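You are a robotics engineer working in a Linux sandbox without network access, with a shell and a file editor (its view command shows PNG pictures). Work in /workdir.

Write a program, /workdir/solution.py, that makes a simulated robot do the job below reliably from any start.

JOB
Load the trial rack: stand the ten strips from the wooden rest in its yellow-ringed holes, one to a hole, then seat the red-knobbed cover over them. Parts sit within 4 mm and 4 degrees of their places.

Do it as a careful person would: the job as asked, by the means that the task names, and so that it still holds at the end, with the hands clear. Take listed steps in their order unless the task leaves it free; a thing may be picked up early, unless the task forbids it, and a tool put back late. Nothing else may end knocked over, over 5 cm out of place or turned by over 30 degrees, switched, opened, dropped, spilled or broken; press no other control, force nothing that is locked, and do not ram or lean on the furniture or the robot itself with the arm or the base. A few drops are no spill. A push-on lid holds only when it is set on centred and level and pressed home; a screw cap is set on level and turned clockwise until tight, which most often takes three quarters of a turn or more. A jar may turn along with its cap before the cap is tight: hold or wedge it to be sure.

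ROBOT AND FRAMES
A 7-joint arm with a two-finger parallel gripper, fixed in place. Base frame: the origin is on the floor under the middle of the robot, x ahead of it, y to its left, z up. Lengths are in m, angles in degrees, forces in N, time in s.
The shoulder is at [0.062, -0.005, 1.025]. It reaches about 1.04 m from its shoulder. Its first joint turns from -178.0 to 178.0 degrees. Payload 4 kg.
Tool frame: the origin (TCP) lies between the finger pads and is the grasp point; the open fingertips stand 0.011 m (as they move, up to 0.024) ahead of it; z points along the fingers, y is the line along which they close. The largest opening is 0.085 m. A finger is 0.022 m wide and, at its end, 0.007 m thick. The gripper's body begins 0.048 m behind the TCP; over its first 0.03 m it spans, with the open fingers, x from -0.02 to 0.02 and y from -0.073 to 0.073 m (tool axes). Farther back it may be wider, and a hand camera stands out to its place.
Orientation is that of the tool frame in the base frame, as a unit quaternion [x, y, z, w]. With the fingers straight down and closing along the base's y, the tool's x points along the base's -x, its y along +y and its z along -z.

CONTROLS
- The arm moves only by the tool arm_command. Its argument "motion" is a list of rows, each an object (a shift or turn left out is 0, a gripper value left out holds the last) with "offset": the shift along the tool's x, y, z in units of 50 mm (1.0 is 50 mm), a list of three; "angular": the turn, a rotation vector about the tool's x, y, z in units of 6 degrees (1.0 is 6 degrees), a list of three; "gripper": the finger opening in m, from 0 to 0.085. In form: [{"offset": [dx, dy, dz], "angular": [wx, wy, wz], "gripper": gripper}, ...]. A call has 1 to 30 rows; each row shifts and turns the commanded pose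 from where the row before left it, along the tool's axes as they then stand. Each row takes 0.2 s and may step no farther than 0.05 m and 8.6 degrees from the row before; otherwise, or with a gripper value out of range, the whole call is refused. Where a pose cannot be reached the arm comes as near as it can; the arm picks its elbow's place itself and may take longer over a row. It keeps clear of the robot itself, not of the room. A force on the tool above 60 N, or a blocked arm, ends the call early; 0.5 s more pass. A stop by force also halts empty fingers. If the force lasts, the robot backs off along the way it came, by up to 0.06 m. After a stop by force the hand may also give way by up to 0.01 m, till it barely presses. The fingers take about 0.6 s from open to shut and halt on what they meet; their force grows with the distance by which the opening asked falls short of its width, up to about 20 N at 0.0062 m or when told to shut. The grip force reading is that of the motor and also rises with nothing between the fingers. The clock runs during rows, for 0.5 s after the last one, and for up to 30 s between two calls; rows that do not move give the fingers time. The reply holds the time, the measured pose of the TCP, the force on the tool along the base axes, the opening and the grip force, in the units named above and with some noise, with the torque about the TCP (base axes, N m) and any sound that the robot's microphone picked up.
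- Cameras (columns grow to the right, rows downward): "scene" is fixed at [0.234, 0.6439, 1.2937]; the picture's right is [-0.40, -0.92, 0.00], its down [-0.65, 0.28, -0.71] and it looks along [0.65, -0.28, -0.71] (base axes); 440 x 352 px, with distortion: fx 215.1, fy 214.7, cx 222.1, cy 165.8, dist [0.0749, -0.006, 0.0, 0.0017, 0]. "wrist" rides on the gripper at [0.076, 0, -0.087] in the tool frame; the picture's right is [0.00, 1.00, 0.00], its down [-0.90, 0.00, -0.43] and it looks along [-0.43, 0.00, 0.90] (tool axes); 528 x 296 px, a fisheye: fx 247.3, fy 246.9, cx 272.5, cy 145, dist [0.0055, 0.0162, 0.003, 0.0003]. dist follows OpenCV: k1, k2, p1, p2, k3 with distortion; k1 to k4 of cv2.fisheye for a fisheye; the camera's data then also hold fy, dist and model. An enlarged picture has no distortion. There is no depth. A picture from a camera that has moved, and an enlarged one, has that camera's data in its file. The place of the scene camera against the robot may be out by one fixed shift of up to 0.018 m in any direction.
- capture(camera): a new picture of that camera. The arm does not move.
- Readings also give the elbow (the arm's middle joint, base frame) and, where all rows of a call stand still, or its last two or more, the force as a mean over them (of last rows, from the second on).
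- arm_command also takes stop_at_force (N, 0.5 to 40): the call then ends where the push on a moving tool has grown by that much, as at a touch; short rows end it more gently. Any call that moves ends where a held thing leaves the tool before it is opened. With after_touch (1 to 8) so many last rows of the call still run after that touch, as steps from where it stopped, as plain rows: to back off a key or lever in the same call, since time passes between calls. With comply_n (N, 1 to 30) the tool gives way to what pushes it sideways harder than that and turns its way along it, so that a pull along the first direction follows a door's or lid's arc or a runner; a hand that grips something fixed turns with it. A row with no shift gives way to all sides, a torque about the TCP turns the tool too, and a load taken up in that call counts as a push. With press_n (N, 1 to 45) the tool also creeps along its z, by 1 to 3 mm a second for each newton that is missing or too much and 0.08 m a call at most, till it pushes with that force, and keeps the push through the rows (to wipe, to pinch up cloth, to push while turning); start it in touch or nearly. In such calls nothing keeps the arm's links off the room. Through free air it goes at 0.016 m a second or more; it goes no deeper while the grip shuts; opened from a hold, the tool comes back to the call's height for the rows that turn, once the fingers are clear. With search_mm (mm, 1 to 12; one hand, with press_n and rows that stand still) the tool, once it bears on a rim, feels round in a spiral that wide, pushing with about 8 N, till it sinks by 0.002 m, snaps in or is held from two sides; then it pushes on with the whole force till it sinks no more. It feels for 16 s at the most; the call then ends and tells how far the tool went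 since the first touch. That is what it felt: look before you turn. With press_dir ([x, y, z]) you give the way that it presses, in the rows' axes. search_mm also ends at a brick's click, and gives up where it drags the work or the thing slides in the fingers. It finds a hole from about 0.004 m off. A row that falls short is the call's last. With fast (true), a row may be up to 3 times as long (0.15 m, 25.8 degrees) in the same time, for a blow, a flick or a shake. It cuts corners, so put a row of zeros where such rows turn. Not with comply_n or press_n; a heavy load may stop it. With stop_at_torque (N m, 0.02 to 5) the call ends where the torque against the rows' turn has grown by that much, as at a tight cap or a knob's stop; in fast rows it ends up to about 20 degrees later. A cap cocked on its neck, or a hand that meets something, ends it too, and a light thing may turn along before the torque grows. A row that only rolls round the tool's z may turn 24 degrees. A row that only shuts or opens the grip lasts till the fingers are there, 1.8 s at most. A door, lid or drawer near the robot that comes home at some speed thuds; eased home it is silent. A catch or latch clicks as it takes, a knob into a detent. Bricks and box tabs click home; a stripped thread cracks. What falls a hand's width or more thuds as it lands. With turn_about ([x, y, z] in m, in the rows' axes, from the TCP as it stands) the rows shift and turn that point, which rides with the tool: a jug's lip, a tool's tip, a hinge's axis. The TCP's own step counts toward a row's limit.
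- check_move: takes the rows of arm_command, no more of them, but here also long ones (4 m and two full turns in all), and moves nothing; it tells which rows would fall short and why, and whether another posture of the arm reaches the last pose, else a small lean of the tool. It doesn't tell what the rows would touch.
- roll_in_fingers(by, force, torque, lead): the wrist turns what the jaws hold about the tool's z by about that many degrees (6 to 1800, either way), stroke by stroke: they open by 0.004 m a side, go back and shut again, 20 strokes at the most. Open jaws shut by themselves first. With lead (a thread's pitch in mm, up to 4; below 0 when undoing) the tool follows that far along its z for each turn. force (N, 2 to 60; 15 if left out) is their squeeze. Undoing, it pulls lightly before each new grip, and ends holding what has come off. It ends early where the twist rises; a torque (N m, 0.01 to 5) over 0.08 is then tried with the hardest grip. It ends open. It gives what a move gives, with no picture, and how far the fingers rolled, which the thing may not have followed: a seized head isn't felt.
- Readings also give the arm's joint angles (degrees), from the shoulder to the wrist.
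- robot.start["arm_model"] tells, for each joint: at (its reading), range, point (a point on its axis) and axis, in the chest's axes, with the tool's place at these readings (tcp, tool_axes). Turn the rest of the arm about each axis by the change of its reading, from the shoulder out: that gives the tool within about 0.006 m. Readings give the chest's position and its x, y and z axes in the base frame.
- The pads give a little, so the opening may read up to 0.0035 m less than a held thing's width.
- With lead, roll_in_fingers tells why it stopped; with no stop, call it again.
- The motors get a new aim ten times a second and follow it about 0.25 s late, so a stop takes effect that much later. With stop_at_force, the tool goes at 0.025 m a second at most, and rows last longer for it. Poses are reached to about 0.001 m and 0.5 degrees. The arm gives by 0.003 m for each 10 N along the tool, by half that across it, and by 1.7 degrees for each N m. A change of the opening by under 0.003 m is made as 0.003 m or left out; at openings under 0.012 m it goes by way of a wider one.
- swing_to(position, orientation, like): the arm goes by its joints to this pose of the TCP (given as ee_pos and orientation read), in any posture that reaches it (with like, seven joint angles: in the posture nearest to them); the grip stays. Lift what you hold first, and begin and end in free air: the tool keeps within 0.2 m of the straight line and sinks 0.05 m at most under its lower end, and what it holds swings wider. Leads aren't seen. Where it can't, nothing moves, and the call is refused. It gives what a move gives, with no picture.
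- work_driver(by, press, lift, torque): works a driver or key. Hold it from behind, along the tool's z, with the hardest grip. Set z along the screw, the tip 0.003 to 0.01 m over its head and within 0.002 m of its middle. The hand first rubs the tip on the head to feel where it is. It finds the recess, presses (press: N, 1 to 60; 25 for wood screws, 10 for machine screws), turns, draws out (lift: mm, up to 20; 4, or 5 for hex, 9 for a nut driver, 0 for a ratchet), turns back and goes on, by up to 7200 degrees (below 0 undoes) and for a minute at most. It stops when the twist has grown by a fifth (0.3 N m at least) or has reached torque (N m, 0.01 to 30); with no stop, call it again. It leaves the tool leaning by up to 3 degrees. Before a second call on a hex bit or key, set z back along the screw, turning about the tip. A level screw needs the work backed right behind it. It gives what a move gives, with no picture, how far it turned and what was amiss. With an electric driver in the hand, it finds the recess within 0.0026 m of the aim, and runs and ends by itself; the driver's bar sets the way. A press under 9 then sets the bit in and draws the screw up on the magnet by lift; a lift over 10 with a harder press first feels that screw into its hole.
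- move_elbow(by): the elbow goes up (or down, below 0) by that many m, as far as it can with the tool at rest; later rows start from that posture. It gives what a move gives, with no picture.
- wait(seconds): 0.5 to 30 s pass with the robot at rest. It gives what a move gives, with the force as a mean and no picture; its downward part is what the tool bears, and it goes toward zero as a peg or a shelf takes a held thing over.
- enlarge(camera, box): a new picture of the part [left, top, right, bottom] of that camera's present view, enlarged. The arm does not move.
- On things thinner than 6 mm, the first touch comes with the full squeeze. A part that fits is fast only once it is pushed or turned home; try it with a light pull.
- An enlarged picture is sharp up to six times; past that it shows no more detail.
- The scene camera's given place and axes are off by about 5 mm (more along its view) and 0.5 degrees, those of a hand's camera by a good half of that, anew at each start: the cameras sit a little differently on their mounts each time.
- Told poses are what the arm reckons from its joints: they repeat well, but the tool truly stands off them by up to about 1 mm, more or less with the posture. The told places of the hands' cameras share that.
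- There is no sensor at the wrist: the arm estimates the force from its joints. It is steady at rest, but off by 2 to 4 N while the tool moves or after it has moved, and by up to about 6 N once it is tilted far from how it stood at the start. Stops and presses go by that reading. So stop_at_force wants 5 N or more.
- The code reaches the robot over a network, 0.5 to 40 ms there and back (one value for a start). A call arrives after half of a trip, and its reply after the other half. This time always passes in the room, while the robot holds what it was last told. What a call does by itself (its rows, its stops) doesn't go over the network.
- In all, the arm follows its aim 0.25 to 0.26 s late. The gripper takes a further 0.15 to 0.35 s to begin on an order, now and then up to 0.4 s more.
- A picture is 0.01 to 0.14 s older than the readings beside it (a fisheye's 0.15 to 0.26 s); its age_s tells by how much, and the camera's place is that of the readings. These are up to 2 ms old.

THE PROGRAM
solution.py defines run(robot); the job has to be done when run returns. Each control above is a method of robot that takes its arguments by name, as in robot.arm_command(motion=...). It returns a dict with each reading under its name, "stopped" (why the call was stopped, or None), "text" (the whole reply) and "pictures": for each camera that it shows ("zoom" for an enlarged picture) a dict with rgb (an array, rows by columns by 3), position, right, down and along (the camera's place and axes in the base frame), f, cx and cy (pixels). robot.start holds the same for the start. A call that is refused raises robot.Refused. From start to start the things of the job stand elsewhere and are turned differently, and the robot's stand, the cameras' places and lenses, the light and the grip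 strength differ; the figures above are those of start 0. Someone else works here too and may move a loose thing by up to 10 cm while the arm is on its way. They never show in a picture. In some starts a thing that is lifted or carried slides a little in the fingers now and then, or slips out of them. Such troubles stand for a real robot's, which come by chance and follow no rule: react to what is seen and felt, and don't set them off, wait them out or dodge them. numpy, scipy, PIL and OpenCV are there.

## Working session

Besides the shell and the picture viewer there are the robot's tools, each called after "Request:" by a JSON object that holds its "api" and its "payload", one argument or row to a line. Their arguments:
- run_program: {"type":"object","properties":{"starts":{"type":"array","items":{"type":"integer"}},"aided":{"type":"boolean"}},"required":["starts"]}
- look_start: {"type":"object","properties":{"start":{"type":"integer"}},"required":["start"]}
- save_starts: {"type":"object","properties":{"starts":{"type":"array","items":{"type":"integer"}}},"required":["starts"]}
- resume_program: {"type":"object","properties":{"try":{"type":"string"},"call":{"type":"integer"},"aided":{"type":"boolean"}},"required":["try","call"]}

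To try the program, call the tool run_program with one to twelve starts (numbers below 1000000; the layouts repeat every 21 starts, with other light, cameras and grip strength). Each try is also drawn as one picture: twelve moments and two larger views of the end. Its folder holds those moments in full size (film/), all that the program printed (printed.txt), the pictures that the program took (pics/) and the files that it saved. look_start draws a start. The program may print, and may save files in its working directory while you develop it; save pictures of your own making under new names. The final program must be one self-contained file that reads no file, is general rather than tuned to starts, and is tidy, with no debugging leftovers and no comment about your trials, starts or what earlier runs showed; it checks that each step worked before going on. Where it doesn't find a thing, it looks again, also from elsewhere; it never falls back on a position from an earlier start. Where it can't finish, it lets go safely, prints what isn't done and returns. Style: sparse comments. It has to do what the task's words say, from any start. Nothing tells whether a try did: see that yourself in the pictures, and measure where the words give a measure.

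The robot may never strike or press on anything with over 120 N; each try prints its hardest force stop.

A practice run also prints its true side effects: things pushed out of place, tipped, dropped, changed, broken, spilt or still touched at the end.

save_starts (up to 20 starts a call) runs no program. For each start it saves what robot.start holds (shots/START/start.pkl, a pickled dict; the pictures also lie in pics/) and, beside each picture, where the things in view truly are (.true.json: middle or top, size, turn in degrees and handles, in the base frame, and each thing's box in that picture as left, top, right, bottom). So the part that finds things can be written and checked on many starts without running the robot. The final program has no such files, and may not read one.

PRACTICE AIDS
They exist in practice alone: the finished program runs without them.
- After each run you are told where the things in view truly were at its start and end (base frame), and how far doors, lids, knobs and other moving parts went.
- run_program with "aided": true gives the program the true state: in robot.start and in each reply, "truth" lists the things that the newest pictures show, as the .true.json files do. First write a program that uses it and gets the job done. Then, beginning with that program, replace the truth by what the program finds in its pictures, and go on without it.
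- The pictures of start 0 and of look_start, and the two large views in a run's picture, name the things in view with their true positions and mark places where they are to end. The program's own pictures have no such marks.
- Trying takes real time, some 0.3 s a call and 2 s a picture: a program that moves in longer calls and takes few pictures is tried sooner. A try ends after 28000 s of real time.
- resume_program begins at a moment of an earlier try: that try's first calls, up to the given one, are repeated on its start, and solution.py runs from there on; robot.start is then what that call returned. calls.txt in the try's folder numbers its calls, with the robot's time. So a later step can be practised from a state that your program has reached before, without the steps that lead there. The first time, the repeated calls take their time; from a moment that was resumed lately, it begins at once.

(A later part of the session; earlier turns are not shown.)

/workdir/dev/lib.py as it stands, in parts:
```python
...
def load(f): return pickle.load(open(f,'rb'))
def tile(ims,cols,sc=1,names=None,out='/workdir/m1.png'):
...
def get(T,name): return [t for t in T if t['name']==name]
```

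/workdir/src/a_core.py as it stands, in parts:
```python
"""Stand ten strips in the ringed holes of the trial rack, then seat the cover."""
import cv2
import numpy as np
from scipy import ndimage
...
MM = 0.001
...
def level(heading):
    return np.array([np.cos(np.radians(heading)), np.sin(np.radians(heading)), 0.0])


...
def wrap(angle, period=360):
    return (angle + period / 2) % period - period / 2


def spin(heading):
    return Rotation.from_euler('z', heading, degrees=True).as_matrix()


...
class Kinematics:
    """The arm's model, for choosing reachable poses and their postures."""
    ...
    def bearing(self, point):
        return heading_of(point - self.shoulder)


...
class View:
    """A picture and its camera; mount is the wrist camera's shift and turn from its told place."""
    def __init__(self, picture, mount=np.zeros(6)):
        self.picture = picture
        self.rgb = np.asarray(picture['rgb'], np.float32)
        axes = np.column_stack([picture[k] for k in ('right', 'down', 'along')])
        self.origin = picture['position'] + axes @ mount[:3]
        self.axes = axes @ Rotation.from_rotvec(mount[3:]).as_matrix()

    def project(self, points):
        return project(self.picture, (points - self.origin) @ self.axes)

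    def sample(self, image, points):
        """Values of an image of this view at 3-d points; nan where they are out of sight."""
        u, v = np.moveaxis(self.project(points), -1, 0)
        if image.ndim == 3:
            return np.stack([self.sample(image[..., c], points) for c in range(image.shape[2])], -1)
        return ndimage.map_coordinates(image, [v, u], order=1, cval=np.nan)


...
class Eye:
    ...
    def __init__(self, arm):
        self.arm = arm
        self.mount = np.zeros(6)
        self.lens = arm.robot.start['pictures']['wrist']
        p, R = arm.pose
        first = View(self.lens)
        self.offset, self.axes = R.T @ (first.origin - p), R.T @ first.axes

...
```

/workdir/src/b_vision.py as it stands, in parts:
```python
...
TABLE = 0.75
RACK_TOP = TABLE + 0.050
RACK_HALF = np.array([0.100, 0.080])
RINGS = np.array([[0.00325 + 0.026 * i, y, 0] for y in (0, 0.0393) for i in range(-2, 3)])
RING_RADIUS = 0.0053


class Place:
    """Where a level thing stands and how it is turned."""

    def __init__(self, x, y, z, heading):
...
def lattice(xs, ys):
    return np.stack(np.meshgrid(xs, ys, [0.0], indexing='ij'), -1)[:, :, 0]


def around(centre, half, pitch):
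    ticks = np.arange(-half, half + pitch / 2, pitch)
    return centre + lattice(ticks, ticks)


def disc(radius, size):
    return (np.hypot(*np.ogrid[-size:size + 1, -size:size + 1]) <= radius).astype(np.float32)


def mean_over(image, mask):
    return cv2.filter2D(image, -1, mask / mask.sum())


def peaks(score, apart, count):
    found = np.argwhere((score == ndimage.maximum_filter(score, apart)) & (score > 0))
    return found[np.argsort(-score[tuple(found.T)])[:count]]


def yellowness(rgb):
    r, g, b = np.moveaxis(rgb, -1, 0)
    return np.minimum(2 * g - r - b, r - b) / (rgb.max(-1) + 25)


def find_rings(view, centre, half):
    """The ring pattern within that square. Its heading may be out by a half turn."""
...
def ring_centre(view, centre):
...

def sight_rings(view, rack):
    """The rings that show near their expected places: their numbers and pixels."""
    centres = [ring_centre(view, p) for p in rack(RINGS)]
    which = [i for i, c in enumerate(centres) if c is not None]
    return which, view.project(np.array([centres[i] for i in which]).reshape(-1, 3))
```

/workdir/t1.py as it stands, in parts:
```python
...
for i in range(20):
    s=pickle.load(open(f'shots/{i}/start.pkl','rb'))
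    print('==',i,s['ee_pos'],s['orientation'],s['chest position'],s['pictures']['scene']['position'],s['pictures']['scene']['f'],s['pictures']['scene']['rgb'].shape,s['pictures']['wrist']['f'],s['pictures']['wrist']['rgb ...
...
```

```bash
cd /workdir && sed -i 's/(0, 0.0393)/(0, 0.03936)/' src/b_vision.py && cat >> src/b_vision.py <<'EOF'


def calibrate(views, rack):
    """The camera's mount and the rack's place, from views of the rings out of different directions."""
    sightings = [(view.picture, *sight_rings(view, rack)) for view in views]
    sightings = [s for s in sightings if len(s[1]) >= 6]
    if len(sightings) < len(views):
        return None
    slack = np.r_[[0.6 * MM] * 3, [np.radians(0.15)] * 3]

    def misfit(x):
        mount, rings, slips = x[:6], Place(*x[6:10])(RINGS), x[10:].reshape(-1, 6)
        pixels = [(View(picture, mount + slip * slack).project(rings[which]) - uv).ravel() / 0.1
                  for (picture, which, uv), slip in zip(sightings, slips)]
        return np.concatenate([*pixels, slips.ravel(), mount / [0.003, 0.003, 0.006, 0.006, 0.006, 0.006],
                               [(x[8] - RACK_TOP) / (0.7 * MM)]])

    fit = least_squares(misfit, np.r_[np.zeros(6), rack.values, np.zeros(6 * len(sightings))], x_scale='jac')
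    return (fit.x[:6], Place(*fit.x[6:10])) if fit.cost < 150 else None
EOF
python3 - <<'EOF'
s=open('/workdir/src/a_core.py').read()
s=s.replace("""        self.rgb = np.asarray(picture['rgb'], np.float32)
""","").replace("""    def project(self, points):
        return project(self.picture""","""    @cached_property
    def rgb(self):
        return np.asarray(self.picture['rgb'], np.float32)

    def project(self, points):
        return project(self.picture""").replace("import cv2\n","from functools import cached_property\n\nimport cv2\n")
open('/workdir/src/a_core.py','w').write(s)
s=open('/workdir/src/b_vision.py').read()
s=s.replace("    return (fit.x[:6], Place","    print(fit.cost, fit.x[10:].reshape(-1,6))\n    return (fit.x[:6], Place")
open('/workdir/src/b_vision.py','w').write(s)
EOF
cat > dev/t2.py <<'EOF'
from lib import *
import time
M={}
for s in (1,7,10,12,18,19):
    D=[load(f) for f in sorted(glob.glob(f'runs/012_start{s}/v*.pkl')) if any(k in f for k in ('rack','rings'))]
    rk=get(D[0]['truth'],'trial rack')[0]
    V=[View(d['picture']) for d in D]
    r=find_rings(V[0],np.array(rk['centre']),0.15)
    if abs(wrap(r.heading-rk['yaw']))>90: r=Place(*r(RINGS.mean(0)*2),r.heading+180)
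    t=time.time(); o=calibrate(V,r)
    if o is None: print(s,'fail',[len(sight_rings(v,r)[0]) for v in V]); continue
    x,r=o; M[s]=(x,r.values)
    print(s,'mount',x[:3]*1e3,np.degrees(x[3:6]),'rack err',(r.centre-rk['centre']-[0,0,.025])*1e3,round(wrap(r.heading-rk['yaw']),2),time.time()-t)
pickle.dump(M,open('dev/mounts.pkl','wb'))
EOF
python3 dev/t2.py
```

```text
10.08740727909247 [[ 0.25 -0.01  0.03  0.48 -0.23  0.25]
 [-0.19  0.22 -0.58  1.12  0.41  0.18]
 [-0.2  -0.24  0.55 -1.52 -0.04 -0.44]]
1 mount [-2.06 -0.46 -0.28] [ 0.06  0.1  -0.01] rack err [-0.26  0.24 -0.03] 0.55 0.1200568675994873
7 fail [10, 10, 0]
10 fail [10, 10, 5]
7.615509993159818 [[-0.17  0.12 -1.03 -0.11 -0.23 -0.14]
 [ 0.31  0.31  0.1   0.47  0.28  0.01]
 [-0.08 -0.53  0.81 -0.3  -0.15  0.09]]
12 mount [ 0.86 -1.36 -7.41] [ 0.05 -0.08 -0.03] rack err [ 0.01 -0.09 -0.03] 0.13 0.11132979393005371
5.0596640515177 [[-0.02 -0.17 -0.76 -0.07 -0.08  0.07]
 [ 0.07  0.71 -0.41  0.13  0.05  0.11]
 [-0.16 -0.58  1.16  0.07  0.11  0.  ]]
18 mount [-1.72 -0.63 -0.02] [0.1  0.06 0.15] rack err [ 0.1   0.8  -0.03] 0.12 0.11077356338500977
5.931984647319765 [[-0.41 -0.19 -0.6   0.23 -0.5  -0.01]
 [ 0.18  0.18  0.63  0.15  0.27  0.07]
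 [ 0.13 -0.03 -0.16 -0.53 -0.04 -0.35]]
19 mount [-1.44 -0.77 -7.46] [-0.13 -0.21 -0.23] rack err [-0.17  0.24 -0.05] 0.65 0.11800551414489746
```

```bash
cd /workdir && python3 - <<'EOF'
s=open('/workdir/src/b_vision.py').read()
s=s.replace("    print(fit.cost, fit.x[10:].reshape(-1,6))\n","")
a=s.index("def sight_rings"); b=s.index("def calibrate")
s=s[:a]+'''def sight_rings(view, rack, reach=0.005):
    """The rings that show near their expected places: their numbers and pixels."""
    rings = rack(RINGS)
    bands = (rings[:, None] + RING_RADIUS * np.array([level(a) for a in range(0, 360, 30)])).reshape(-1, 3)
    shifts = around(np.zeros(3), reach, MM).reshape(-1, 3)
    yellow = np.nan_to_num(view.sample(yellowness(view.rgb), bands + shifts[:, None]))
    centres = [ring_centre(view, p) for p in rings + shifts[yellow.sum(1).argmax()]]
    which = [i for i, c in enumerate(centres) if c is not None]
    return which, view.project(np.array([centres[i] for i in which]).reshape(-1, 3))


'''+s[b:]
s=s.replace("*sight_rings(view, rack))","*sight_rings(view, rack, 0.016))")
open('/workdir/src/b_vision.py','w').write(s)
EOF
python3 dev/t2.py
cat > dev/t4.py <<'EOF'
from lib import *
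M=load('dev/mounts.pkl'); ims=[]
for s in (1,7,10,12,18,19):
    m,r=M[s]; r=Place(*r)
    d=load(f'runs/012_start{s}/v003_rack.pkl'); v=View(d['picture'],m)
    pts=r(lattice(np.arange(-.125,.125,.0005),np.arange(-.125,.125,.0005))); im=np.nan_to_num(v.sample(v.rgb,pts)).copy()
    for x,y in [(50,90),(450,90),(50,410),(450,410)]: cv2.circle(im,(y,x),2,(255,0,0),-1)
    ims.append(im)
    d=load(f'runs/012_start{s}/v002_cover.pkl'); v=View(d['picture'],m); c=get(d['truth'],'trial cover')[0]; print(c)
    pts=Place(*c['centre'][:2],0.79,c['yaw'])(lattice(np.arange(-.125,.125,.0005),np.arange(-.125,.125,.0005))); im=np.nan_to_num(v.sample(v.rgb,pts)).copy()
    for x,y in [(40,80),(460,80),(40,420),(460,420)]: cv2.circle(im,(y,x),2,(255,0,0),-1)
    ims.append(im)
tile(ims,4,0.8)
EOF
python3 dev/t4.py
```

```text
1 mount [-2.06 -0.46 -0.28] [ 0.06  0.1  -0.01] rack err [-0.26  0.24 -0.03] 0.55 0.18795299530029297
7 mount [-2.28 -1.29 -3.59] [ 0.3   0.12 -0.18] rack err [-1.14 -0.4  -0.21] -0.2 0.18962693214416504
10 mount [1.77 0.5  1.44] [-0.17  0.02 -0.01] rack err [ 0.86 -0.91 -0.01] -0.49 0.14894962310791016
12 mount [ 0.86 -1.36 -7.41] [ 0.05 -0.08 -0.03] rack err [ 0.01 -0.09 -0.03] 0.13 0.16634130477905273
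18 mount [-1.72 -0.63 -0.02] [0.1  0.06 0.15] rack err [ 0.1   0.8  -0.03] 0.12 0.19575142860412598
19 mount [-1.43 -0.77 -7.46] [-0.13 -0.22 -0.22] rack err [-0.18  0.25 -0.05] 0.64 0.18217873573303223
{'name': 'trial cover', 'centre': [0.606, 0.37, 0.782], 'size': [0.21, 0.17, 0.065], 'yaw': 98.0, 'tilt': 0, 'foot_top_z': [0.75, 0.815]}
{'name': 'trial cover', 'centre': [0.78, -0.478, 0.782], 'size': [0.21, 0.17, 0.065], 'yaw': 81.0, 'tilt': 0, 'foot_top_z': [0.75, 0.815]}
{'name': 'trial cover', 'centre': [0.693, 0.366, 0.782], 'size': [0.21, 0.17, 0.065], 'yaw': -83.0, 'tilt': 0, 'foot_top_z': [0.75, 0.815]}
{'name': 'trial cover', 'centre': [0.598, 0.403, 0.782], 'size': [0.21, 0.17, 0.065], 'yaw': 98.0, 'tilt': 0, 'foot_top_z': [0.75, 0.815]}
{'name': 'trial cover', 'centre': [0.582, 0.366, 0.782], 'size': [0.21, 0.17, 0.065], 'yaw': 174.0, 'tilt': 0, 'foot_top_z': [0.75, 0.815]}
{'name': 'trial cover', 'centre': [0.628, 0.503, 0.782], 'size': [0.21, 0.17, 0.065], 'yaw': -79.0, 'tilt': 0, 'foot_top_z': [0.75, 0.815]}
```

View /workdir/m1.png

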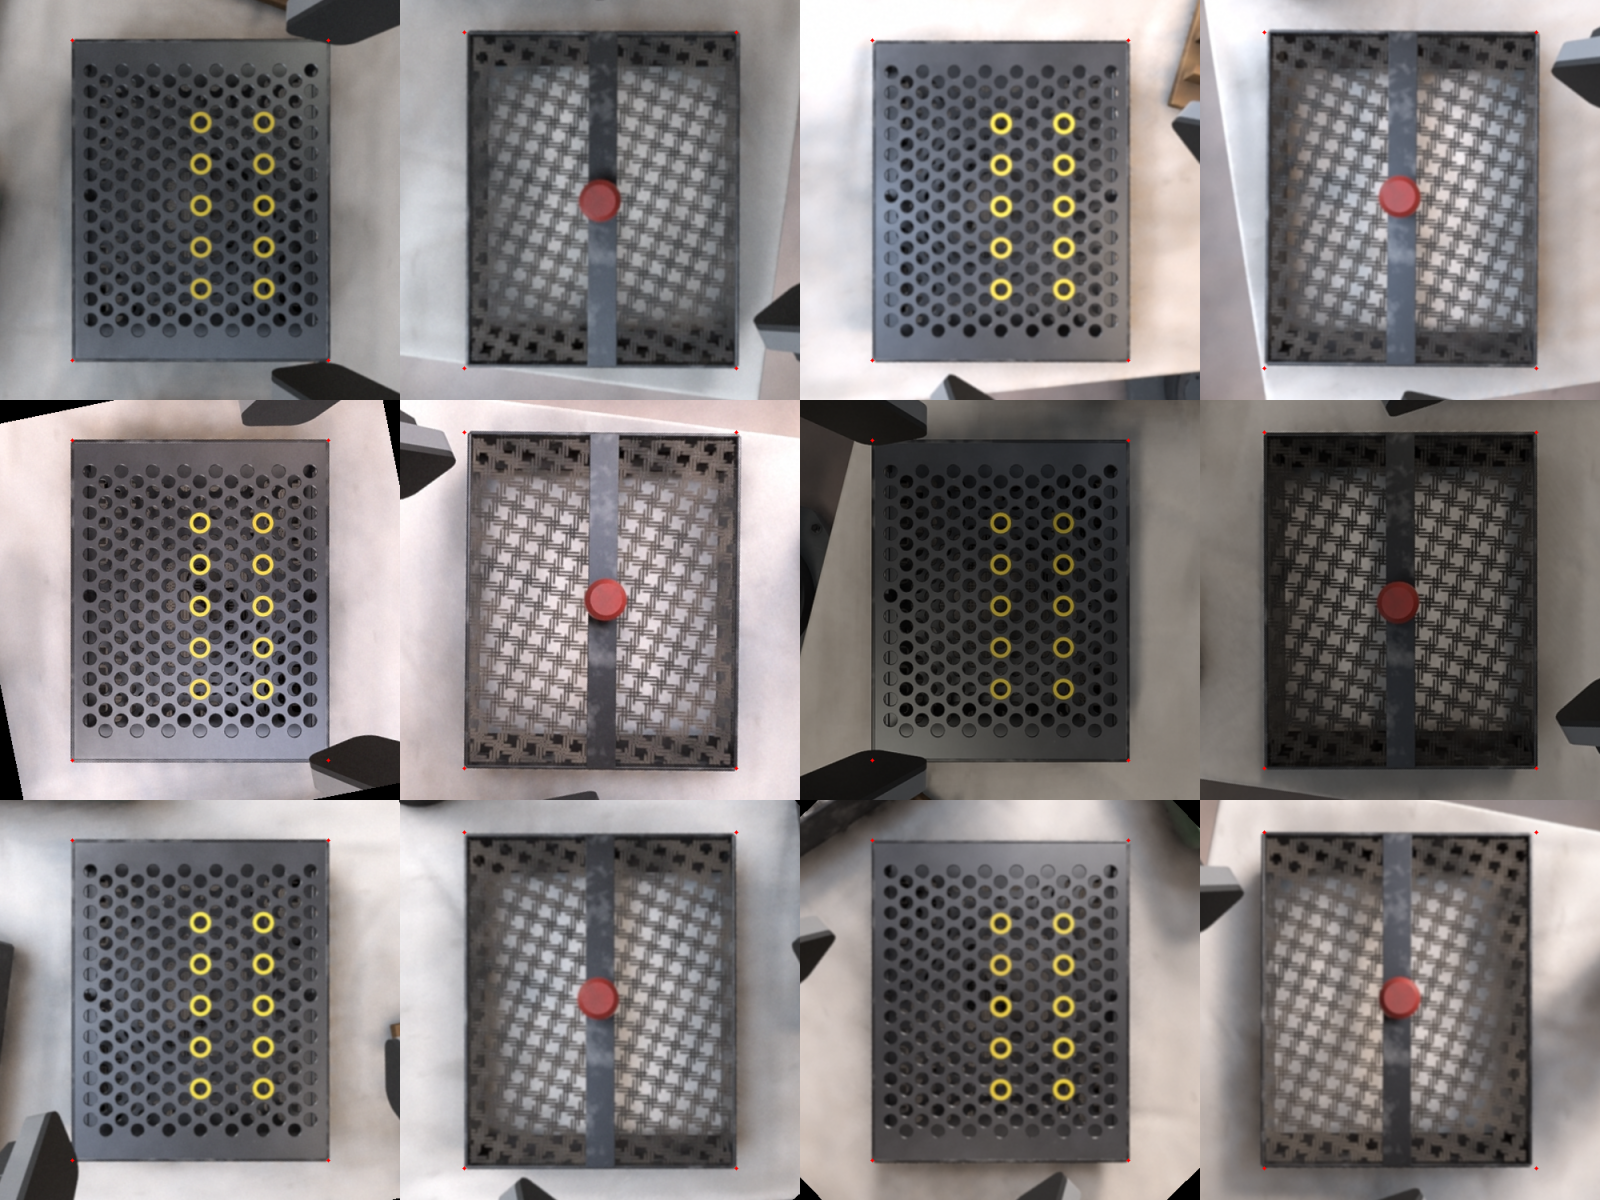

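```bash
cd /workdir && cat > dev/t5.py <<'EOF'
from lib import *
M=load('dev/mounts.pkl'); ims=[]
def wood(rgb):
    r,g,b=np.moveaxis(rgb,-1,0); return (r-b)/(rgb.max(-1)+10)
for s in (1,7,10,12,18,19):
    m,r=M[s]
    d=load(f'runs/012_start{s}/v006_rest.pkl'); c=get(d['truth'],'wooden rest')[0]; St=get(d['truth'],'test strip'); print(c)
    P=Place(*c['centre'][:2],0.78,c['yaw'])
    print(np.array([np.r_[((np.array(t['centre'])-P.centre)@spin(P.heading))[:2]*1e3,wrap(t['yaw']-P.heading)] for t in St]).T.round(0))
    pts=P(lattice(np.arange(-.125,.125,.001),np.arange(-.125,.125,.001)))
    for f in ('v001_overview','v006_rest'):
        v=View(load(f'runs/012_start{s}/{f}.pkl')['picture'],m)
        ims+=[v.sample(v.rgb,pts),v.sample(wood(v.rgb),pts)*400]
tile(ims,8,0.8)
EOF
python3 dev/t5.py
```

```text
{'name': 'wooden rest', 'centre': [0.7, -0.117, 0.764], 'size': [0.15, 0.17, 0.028], 'yaw': -98.0, 'tilt': 0, 'foot_top_z': [0.75, 0.778]}
[[-56. -27.   0.  28.  57. -56. -28.  -0.  28.  56.]
 [-48. -50. -52. -51. -53.  51.  50.  52.  49.  51.]
 [ 92.  89.  89.  87.  93.  89.  93.  92.  90.  88.]]
{'name': 'wooden rest', 'centre': [0.257, -0.576, 0.764], 'size': [0.15, 0.17, 0.028], 'yaw': 158.0, 'tilt': 0, 'foot_top_z': [0.75, 0.778]}
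[[-56. -28.  -0.  28.  56. -55. -27.   1.  29.  57.]
 [-48. -49. -53. -50. -53.  51.  51.  52.  49.  51.]
 [ 91.  88.  89.  87.  93.  88.  92.  92.  89.  87.]]
{'name': 'wooden rest', 'centre': [0.693, -0.172, 0.764], 'size': [0.15, 0.17, 0.028], 'yaw': -123.0, 'tilt': 0, 'foot_top_z': [0.75, 0.778]}
[[-57. -29.  -0.  27.  55. -56. -29.  -0.  28.  56.]
 [-48. -50. -53. -51. -52.  52.  49.  52.  49.  50.]
 [ 92.  88.  89.  87.  93.  88.  93.  92.  90.  87.]]
{'name': 'wooden rest', 'centre': [0.568, -0.115, 0.764], 'size': [0.15, 0.17, 0.028], 'yaw': -114.0, 'tilt': 0, 'foot_top_z': [0.75, 0.778]}
[[-56. -28.   0.  28.  56. -56. -29.  -0.  27.  55.]
 [-49. -50. -52. -51. -53.  50.  50.  52.  49.  51.]
 [ 92.  89.  90.  88.  93.  89.  93.  92.  90.  88.]]
{'name': 'wooden rest', 'centre': [0.557, -0.094, 0.764], 'size': [0.15, 0.17, 0.028], 'yaw': -78.0, 'tilt': 0, 'foot_top_z': [0.75, 0.778]}
[[-56. -29.  -1.  27.  55. -56. -28.  -0.  28.  56.]
 [-48. -50. -53. -51. -53.  51.  50.  52.  49.  51.]
 [ 92.  88.  89.  87.  93.  88.  93.  92.  90.  87.]]
{'name': 'wooden rest', 'centre': [0.594, -0.012, 0.764], 'size': [0.15, 0.17, 0.028], 'yaw': -99.0, 'tilt': 0, 'foot_top_z': [0.75, 0.778]}
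[[-56. -28.   0.  28.  56. -56. -27.   1.  29.  57.]
 [-47. -49. -53. -50. -53.  52.  50.  53.  50.  51.]
 [ 92.  88.  89.  87.  93.  88.  93.  92.  90.  87.]]
```

View /workdir/m1.png

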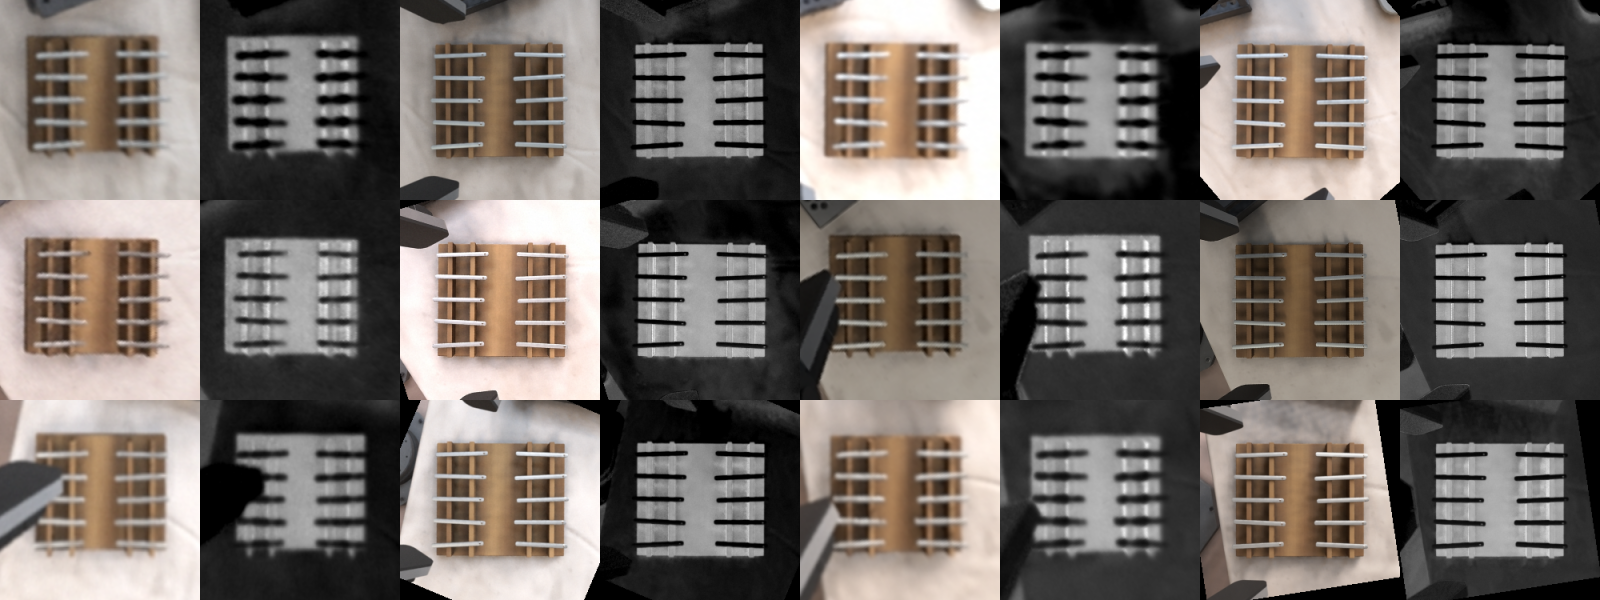

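```bash
cd /workdir && python3 - <<'EOF'
s=open('/workdir/src/b_vision.py').read()
s=s.replace("""RING_RADIUS = 0.0053
""","""RING_RADIUS = 0.0053
REST_TOP = TABLE + 0.008
REST_SIZE = (0.150, 0.170)
RAIL_TOP = TABLE + 0.028
LENGTH, WIDTH, THICKNESS = 0.064, 0.005, 0.002
""")
s+='''

def woodness(rgb):
    r, g, b = np.moveaxis(rgb, -1, 0)
    return np.where((g > 0.5 * r) & (g < 0.92 * r), (r - b) / (r + 10), np.minimum((r - b) / (r + 10), 0.2))


def find_rest(view, centre, half):
    """The wooden board nearest in size to the rest. Its heading is along the strips, either way."""
    points = around(np.r_[centre[:2], REST_TOP], half, 2 * MM)
    wood = (np.nan_to_num(view.sample(woodness(view.rgb), points)) > 0.32).astype(np.uint8)
    wood = cv2.morphologyEx(wood, cv2.MORPH_CLOSE, disc(4, 4).astype(np.uint8))
    wood = cv2.morphologyEx(wood, cv2.MORPH_OPEN, disc(4, 4).astype(np.uint8))
    best, found = 0.07, None
    for outline in cv2.findContours(wood, cv2.RETR_EXTERNAL, cv2.CHAIN_APPROX_SIMPLE)[0]:
        (x, y), sides, angle = cv2.minAreaRect(outline[..., ::-1].copy())
        misfit = np.abs(np.sort(sides) * 2 * MM - REST_SIZE).sum()
        misfit += 0.1 * (1 - cv2.contourArea(outline) / max(np.prod(sides), 1))
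        if misfit < best:
            best = misfit
            found = Place(*(points[0, 0] + [2 * MM * x, 2 * MM * y, 0]), angle + 90 * (sides[1] > sides[0]))
    return found


def find_strips(view, rest):
    """Strips that lie on the rest, as places at their top faces."""
    points = around(np.r_[rest.centre[:2], RAIL_TOP + THICKNESS], 0.125, MM)
    wood = np.clip(np.nan_to_num(view.sample(woodness(view.rgb), points)), 0.1, 0.45)
    headings = rest.heading + np.arange(-90, 90, 3)
    scores = []
    for heading in headings:
        s, t, _ = np.abs(np.moveaxis(around(np.zeros(3), 32, 1) @ spin(heading), -1, 0))
        flanks = ((s < 31) & (t > 3.5) & (t < 6.5)).astype(np.float32)
        scores.append(mean_over(wood, flanks) - mean_over(wood, ((s < 31) & (t < 2)).astype(np.float32)))
    scores = np.array(scores)
    strips = []
    for i, j in peaks(scores.max(0) - 0.17, 9, 60):
        if all(strip_distance(points[i, j], other) > 0.005 for other in strips):
            strip = fit_strip(view, Place(*points[i, j], headings[scores[:, i, j].argmax()]), 0.012)
            if strip and all(strip_distance(strip.centre, other) > 0.003 for other in strips):
                strips.append(strip)
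    return strips


def strip_distance(point, strip):
    s, t, _ = np.abs((point - strip.centre) @ spin(strip.heading))
    return np.hypot(max(s - LENGTH / 2, 0), t)


def fit_strip(view, strip, reach):
    """The strip near that place, by its outline against the wood; None if there is none."""
    wood = np.clip(woodness(view.rgb), 0.05, 0.5)
    band = np.arange(0.15, 1.6, 0.3) * MM

    def contrast(rim, outward, shifts):
        inner, outer = (np.nan_to_num(view.sample(wood, strip(shifts + (rim + outward * k * band[:, None, None])
                                                               .reshape(-1, 3)))) for k in (-1, 1))
        return (outer - inner).mean(1)

    sides = lattice(np.arange(-0.028, 0.029, 0.002), [-WIDTH / 2, WIDTH / 2]).reshape(-1, 3)
    ends = lattice([-LENGTH / 2, LENGTH / 2], np.linspace(-1.5 * MM, 1.5 * MM, 5)).reshape(-1, 3)
    for across, turn, along in ((reach, 4, reach), (0.8 * MM, 1, 1.5 * MM)):
        offsets, turns = np.linspace(-across, across, 25), np.linspace(-turn, turn, 9)
        scores = np.array([contrast(sides @ spin(a).T, np.sign(sides) * [0, 1, 0], lattice([0], offsets)[0, :, None])
                           for a in turns])
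        i, j = np.unravel_index(scores.argmax(), scores.shape)
        strip = Place(*strip([0, offsets[j], 0]), strip.heading + turns[i])
        offsets = np.linspace(-along, along, 41)
        tips = contrast(ends, np.sign(ends) * [1, 0, 0], lattice(offsets, [0]))
        strip = Place(*strip([offsets[tips.argmax()], 0, 0]), strip.heading)
    return strip if scores.max() > 0.1 and tips.max() > 0.05 else None
'''
open('/workdir/src/b_vision.py','w').write(s)
EOF
cat > dev/t5.py <<'EOF'
from lib import *
import time
M=load('dev/mounts.pkl'); ims=[]
def err(st,T):
    t=min(get(T,'test strip'),key=lambda t:np.linalg.norm(t['centre']-st.centre))
    return np.r_[((st.centre-t['centre'])@spin(t['yaw']))[:2]*1e3,wrap(st.heading-t['yaw'],180)]
for s in (1,7,10,12,18,19):
    m,r=M[s]
    d=load(f'runs/012_start{s}/v006_rest.pkl'); c=get(d['truth'],'wooden rest')[0]
    v=View(load(f'runs/012_start{s}/v001_overview.pkl')['picture'])
    r=find_rest(v,v.origin,0.5); print(s,(r.centre-c['centre'])[:2]*1e3,wrap(r.heading-c['yaw']-90,180))
    v=View(d['picture'],m); r=find_rest(v,r.centre,0.2); print(s,(r.centre-c['centre'])[:2]*1e3,wrap(r.heading-c['yaw']-90,180))
    t=time.time(); St=find_strips(v,r); E=np.array([err(x,d['truth']) for x in St]); print('  ',len(St),E.mean(0),E.std(0),time.time()-t)
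    for f in sorted(glob.glob(f'runs/012_start{s}/v*hover.pkl')):
        d=load(f); v=View(d['picture'],m); x=min(St,key=lambda x:np.linalg.norm(x.centre-d['strip']['centre']))
        y=fit_strip(v,x,0.006); print('     hover',err(x,d['truth']),err(y,d['truth']))
        pts=y(lattice(np.arange(-.04,.04,.0002),np.arange(-.008,.008,.0002))); im=np.nan_to_num(v.sample(v.rgb,pts)).copy()
        for a in (40,360): im[a,:25]=im[a,-25:]=(255,0,0)
        im[:20,[27,52]]=im[-20:,[27,52]]=(255,0,0)
        ims.append(im)
tile(ims,18,1.2)
EOF
python3 dev/t5.py
```

```text
Traceback (most recent call last):
  File "/workdir/dev/t5.py", line 11, in <module>
    r=find_rest(v,v.origin,0.5); print(s,(r.centre-c['centre'])[:2]*1e3,wrap(r.heading-c['yaw']-90,180))
                                          ^^^^^^^^
AttributeError: 'NoneType' object has no attribute 'centre'
```

View /workdir/m1.png

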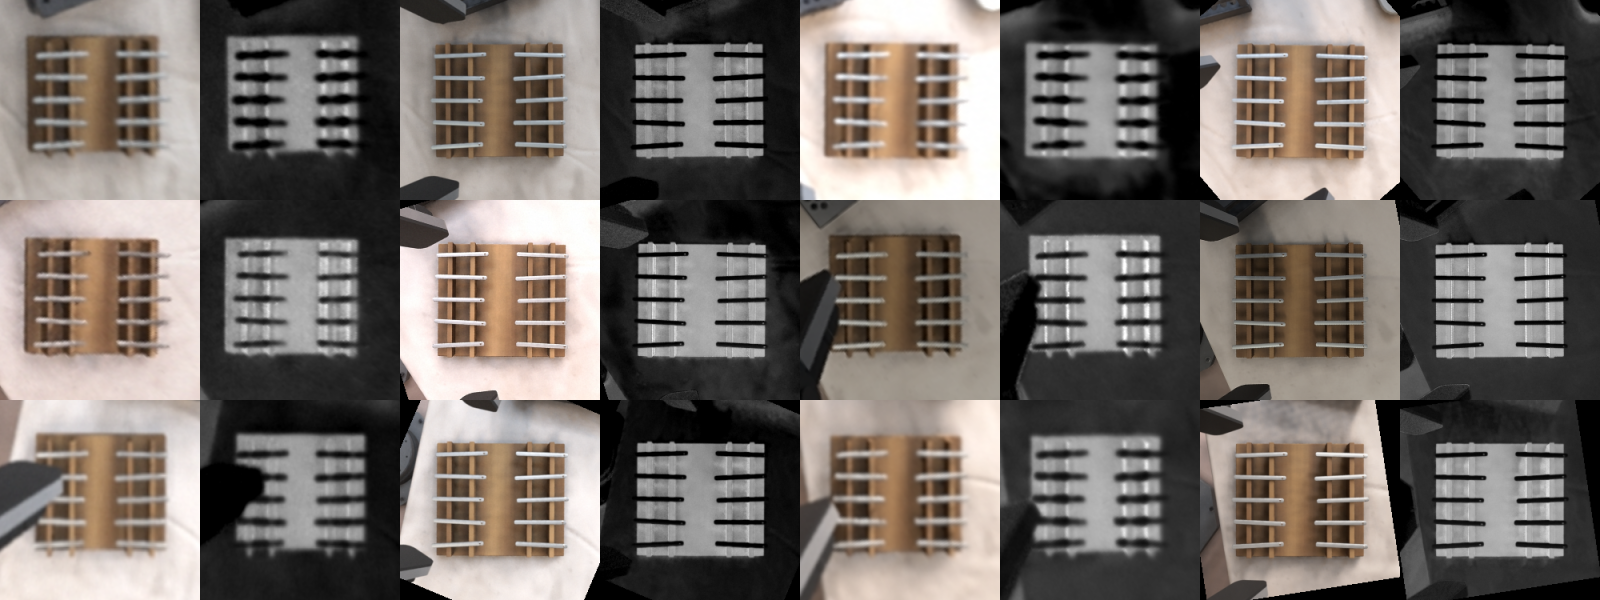

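```bash
cd /workdir && cat > dev/t6.py <<'EOF'
from lib import *
ims=[]
for s in (1,7,10,12,18,19):
    v=View(load(f'runs/012_start{s}/v001_overview.pkl')['picture'])
    points = around(np.r_[v.origin[:2], REST_TOP], 0.5, 2 * MM)
    w=np.nan_to_num(v.sample(woodness(v.rgb), points))
    wood = (w > 0.32).astype(np.uint8)
    w2 = cv2.morphologyEx(wood, cv2.MORPH_CLOSE, disc(4, 4).astype(np.uint8))
    w2 = cv2.morphologyEx(w2, cv2.MORPH_OPEN, disc(4, 4).astype(np.uint8))
    ims.append(np.dstack([w*400,wood*128,w2*200]))
    for o in cv2.findContours(w2, cv2.RETR_EXTERNAL, cv2.CHAIN_APPROX_SIMPLE)[0]: print(s,cv2.minAreaRect(o),cv2.contourArea(o))
tile(ims,3,1)
EOF
python3 dev/t6.py
```

```text
1 ((135.99998474121094, 381.0), (7.071067810058594, 7.071067810058594), 45.0) 38.0
1 ((150.72999572753906, 357.3900451660156), (73.1148452758789, 60.52834701538086), 8.13010311126709) 2799.5
1 ((187.00001525878906, 323.00006103515625), (8.485280990600586, 8.485280990600586), 45.0) 54.0
1 ((145.0, 316.0000305175781), (7.071067810058594, 7.071067810058594), 45.0) 38.0
1 ((131.00001525878906, 312.5000305175781), (7.77817440032959, 7.77817440032959), 45.0) 46.0
1 ((168.25473022460938, 315.35845947265625), (23.76337432861328, 17.307430267333984), 15.945395469665527) 296.0
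1 ((410.00006103515625, 303.0000305175781), (8.485280990600586, 8.485280990600586), 45.0) 54.0
1 ((3.0, 219.0), (6.0, 22.0), 0.0) 102.0
7 ((95.00000762939453, 188.0), (8.049844741821289, 9.838699340820312), 63.43495178222656) 63.0
7 ((132.06521606445312, 194.1367950439453), (82.77630615234375, 73.33610534667969), 22.520565032958984) 4683.5
10 ((132.57168579101562, 343.8907775878906), (75.87134552001953, 86.13904571533203), 33.27488327026367) 6230.5
10 ((19.0, 235.0), (46.0, 38.0), 90.0) 767.5
12 ((250.5, 309.0), (7.77817440032959, 7.77817440032959), 45.0) 46.0
12 ((138.85769653320312, 283.3061828613281), (75.93194580078125, 83.58226013183594), 23.45902442932129) 5594.0
12 ((6.0, 207.0), (12.0, 16.0), 0.0) 137.5
18 ((395.50006103515625, 293.5000305175781), (8.485280990600586, 8.485280990600586), 45.0) 55.0
18 ((118.9000244140625, 249.80003356933594), (11.180338859558105, 8.9442720413208), 63.43495178222656) 77.5
18 ((152.21177673339844, 277.95294189453125), (81.34893035888672, 73.10557556152344), 77.47119140625) 3896.0
19 ((162.57803344726562, 305.7427673339844), (74.50801849365234, 82.33897399902344), 8.746162414550781) 5137.0
```

View /workdir/m1.png

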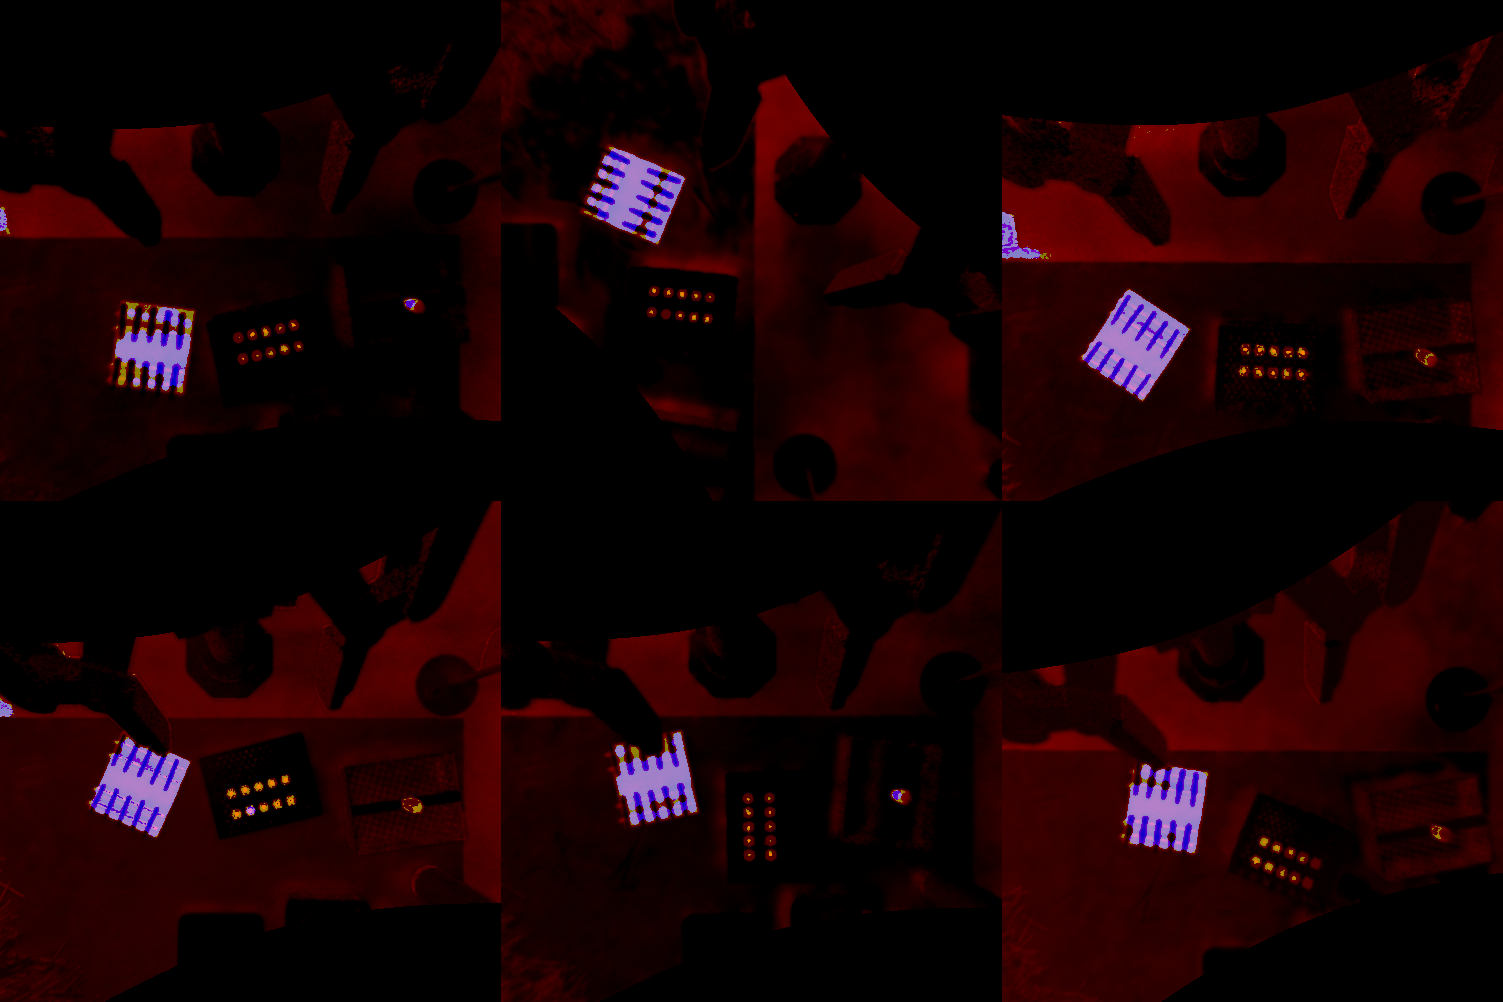

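```bash
cd /workdir && ls shots; cat > dev/t7.py <<'EOF'
from lib import *
import json
ims=[];names=[]
for f in sorted(glob.glob('shots/*/start.pkl'),key=lambda f:int(f.split('/')[1])):
    s=load(f); v=View(s['pictures']['wrist']); rgb=v.rgb.reshape(-1,3); l=rgb.sum(1)
    ok=(rgb.max(1)<250); sel=ok&(l>np.percentile(l[ok],75)); c=np.median(rgb[sel],0)
    sc=View(s['pictures']['scene']); a=sc.axes[:,2]; hit=sc.origin+a*(0.78-sc.origin[2])/a[2]
    K=Kinematics(s); T=json.load(open(glob.glob(f.replace('start.pkl','pics/*scene.true.json'))[0]))
    T=T if isinstance(T,list) else T.get('things',T)
    b=[round(K.bearing(np.array(get(T,n)[0]['centre']))) if get(T,n) else None for n in ('wooden rest','trial rack','trial cover')]
    print(f.split('/')[1],c,c/c[1],'sat %.2f'%(1-ok.mean()),'aim',round(K.bearing(hit)),np.round(np.linalg.norm((hit-K.shoulder)[:2]),2),'tcp',round(K.bearing(np.array(s['ee_pos']))),s['ee_pos'][2],b)
    ims.append(v.rgb); names.append(f.split('/')[1])
tile(ims,5,0.58,names)
EOF
python3 dev/t7.py
```

```text
0
1
10
11
12
13
14
15
16
17
18
19
2
20
21
28
3
4
42
49
5
6
7
8
9
0 [199. 183. 170.] [1.09 1.   0.93] sat 0.00 aim 34 0.78 tcp 36 1.0037 [None, 12, 32]
1 [197. 192. 192.] [1.03 1.   1.  ] sat 0.00 aim 38 0.21 tcp 39 1.0621 [None, 10, 34]
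2 [213. 205. 205.] [1.04 1.   1.  ] sat 0.01 aim -10 0.64 tcp 5 1.0333 [-9, 13, 33]
3 [223. 209. 203.] [1.07 1.   0.97] sat 0.00 aim 16 0.63 tcp -18 1.0265 [-1, 18, 36]
4 [228. 216. 211.] [1.06 1.   0.98] sat 0.00 aim -11 0.73 tcp -28 1.0875 [None, 23, 40]
5 [220. 209. 209.] [1.05 1.   1.  ] sat 0.04 aim 17 0.54 tcp 29 1.0306 [-6, 15, 37]
6 [220. 203. 195.] [1.08 1.   0.96] sat 0.00 aim 8 1.08 tcp 38 1.0545 [None, 16, 40]
7 [239. 224. 216.] [1.07 1.   0.96] sat 0.06 aim -72 1.31 tcp -77 1.0701 [-71, -48, -34]
8 [244. 239. 222.] [1.02 1.   0.93] sat 0.00 aim 3 0.53 tcp -27 1.0874 [-6, 14, 33]
9 [230. 211. 199.] [1.09 1.   0.94] sat 0.17 aim 20 0.82 tcp 6 1.0749 [-4, 18, 37]
10 [216. 194. 192.] [1.11 1.   0.99] sat 0.29 aim -13 0.82 tcp -40 1.0621 [-15, 8, 30]
11 [200. 171. 164.] [1.17 1.   0.96] sat 0.19 aim 4 0.46 tcp 8 1.0993 [-10, 13, 35]
12 [153. 147. 136.] [1.04 1.   0.93] sat 0.00 aim 50 0.25 tcp -49 1.04 [-13, 14, 37]
13 [193. 185. 182.] [1.04 1.   0.98] sat 0.00 aim 3 0.52 tcp -49 1.0469 [-18, 12, 33]
14 [186. 163. 151.] [1.14 1.   0.93] sat 0.00 aim 51 0.35 tcp 36 1.0081 [None, 16, 34]
15 [209. 190. 191.] [1.1  1.   1.01] sat 0.00 aim -5 0.63 tcp 37 1.0262 [4, 27, 42]
16 [219. 200. 190.] [1.1  1.   0.95] sat 0.00 aim -2 0.61 tcp -47 1.0755 [-18, 6, 30]
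17 [208. 191. 184.] [1.09 1.   0.96] sat 0.08 aim 26 0.43 tcp 45 1.0395 [None, 27, 49]
18 [233. 223. 219.] [1.04 1.   0.98] sat 0.02 aim 17 0.82 tcp 8 1.0412 [-11, 13, 35]
19 [233. 212. 199.] [1.1  1.   0.94] sat 0.12 aim 15 0.68 tcp -39 1.0686 [None, 21, 42]
20 [190. 176. 176.] [1.08 1.   1.  ] sat 0.00 aim -4 0.4 tcp -25 1.1023 [1, 20, 39]
21 [229. 221. 215.] [1.04 1.   0.97] sat 0.00 aim 13 0.84 tcp -28 1.0065 [-9, 12, 32]
28 [206. 189. 195.] [1.09 1.   1.03] sat 0.29 aim -72 0.37 tcp -103 1.0873 [None, -48, -34]
42 [219. 200. 195.] [1.1  1.   0.98] sat 0.12 aim 15 3.09 tcp 6 1.0614 [-9, 12, 32]
49 [225. 206. 196.] [1.09 1.   0.95] sat 0.07 aim -57 0.55 tcp -57 1.1053 [-71, -48, -34]
```

View /workdir/m1.png

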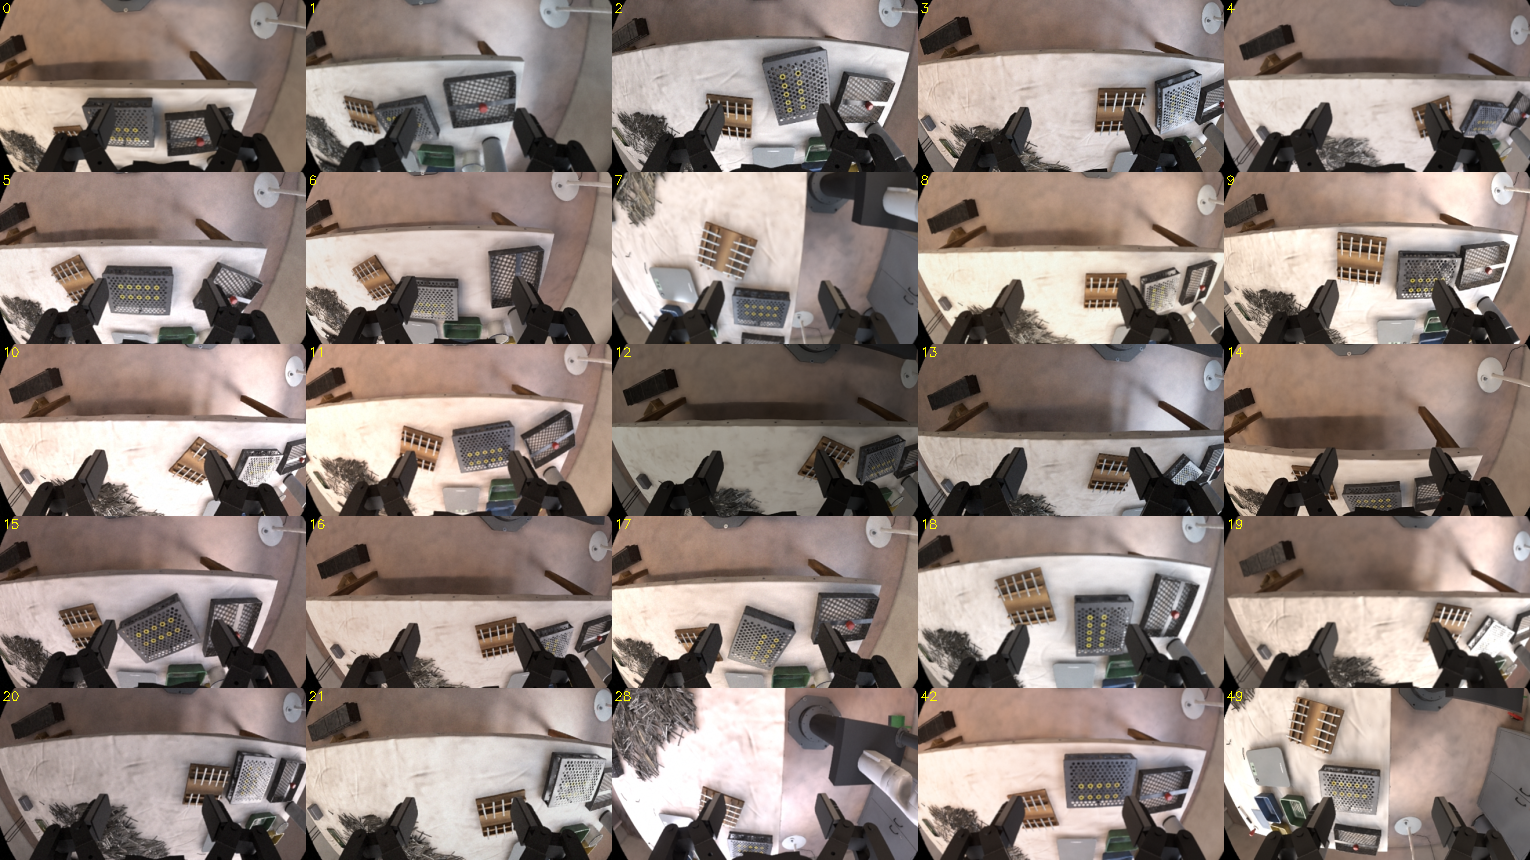

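```bash
cd /workdir && python3 - <<'EOF'
s=open('/workdir/src/b_vision.py').read()
s=s.replace("""    wood = cv2.morphologyEx(wood, cv2.MORPH_CLOSE, disc(4, 4).astype(np.uint8))
    wood = cv2.morphologyEx(wood, cv2.MORPH_OPEN, disc(4, 4).astype(np.uint8))
""","""    for step, size in ((cv2.MORPH_OPEN, 1), (cv2.MORPH_CLOSE, 6), (cv2.MORPH_OPEN, 4)):
        wood = cv2.morphologyEx(wood, step, disc(size, size).astype(np.uint8))
""").replace("> 0.32).astype","> 0.35).astype")
s=s.replace("""    return np.where((g > 0.5 * r) & (g < 0.92 * r), (r - b) / (r + 10), np.minimum((r - b) / (r + 10), 0.2))
""","""    return (r - b) / (r + 10)
""")
open('/workdir/src/b_vision.py','w').write(s)
EOF
python3 dev/t5.py
```

```text
1 [-1.52 -0.54] 0.40535736083984375
1 [-1.56  0.2 ] 0.4761810302734375
   10 [-1.31  0.26  0.53] [0.5  0.48 0.43] 0.49796438217163086
     hover [-1.02 -0.14  0.73] [-2.15  0.48  0.73]
     hover [-1.63 -0.15  0.23] [-2.3   1.49 -0.27]
     hover [-0.75 -0.16  0.73] [-1.74  0.7   0.23]
7 [-4.68  4.22] -0.16634368896484375
7 [-2.19  0.4 ] -0.42586517333984375
   10 [-0.21 -0.7  -0.23] [0.51 0.35 0.31] 0.39902210235595703
     hover [-0.28 -0.8  -0.68] [-0.67 -1.8  -0.93]
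     hover [ 0.08 -0.41 -0.43] [-0.23 -2.71 -0.43]
     hover [ 0.49 -0.42  0.32] [ 0.2  -2.22  0.07]
10 [ 3.82 -0.12] -0.6900711059570312
10 [ 1.14 -0.32] -0.38851165771484375
   10 [ 0.92 -0.02 -0.24] [0.43 0.42 0.25] 0.44332146644592285
     hover [-0.03 -0.06 -0.39] [ 0.04  0.37 -0.39]
     hover [ 0.63  0.43 -0.14] [-0.5   0.43  0.11]
     hover [ 1.02  0.18 -0.39] [ 0.19  0.05 -0.39]
12 [-1.97  2.64] 0.5409698486328125
12 [-0.37 -0.19] 0.6659622192382812
   10 [-0.11 -0.3   0.07] [0.38 0.39 0.3 ] 0.45734262466430664
     hover [-0.15 -0.62  0.42] [0.14 0.82 0.42]
     hover [-0.01  0.28 -0.33] [-0.69 -0.28 -0.33]
     hover [0.13 0.19 0.17] [ 0.36 -0.38  0.17]
18 [ 1.52 -0.12] -0.6900672912597656
18 [-0.17  0.91] -0.31063079833984375
   10 [ 0.11  0.8  -0.11] [0.41 0.57 0.29] 0.44478511810302734
     hover [ 0.89  1.86 -0.31] [ 1.79  0.79 -0.56]
     hover [0.03 0.16 0.19] [-0.72 -0.15 -0.06]
     hover [-0.26  0.3  -0.31] [-1.53  0.37 -0.31]
19 [0.59 0.28] -0.03948211669921875
19 [ 0.01 -0.4 ] -0.057891845703125
   10 [-0.48  0.69  0.17] [0.33 0.47 0.31] 0.45257115364074707
     hover [ 0.09 -0.32 -0.06] [ 0.39  0.25 -0.06]
     hover [-0.99  1.06  0.44] [-1.28 -0.67  0.44]
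     hover [-0.59  0.73 -0.06] [-1.57 -0.57 -0.31]
```

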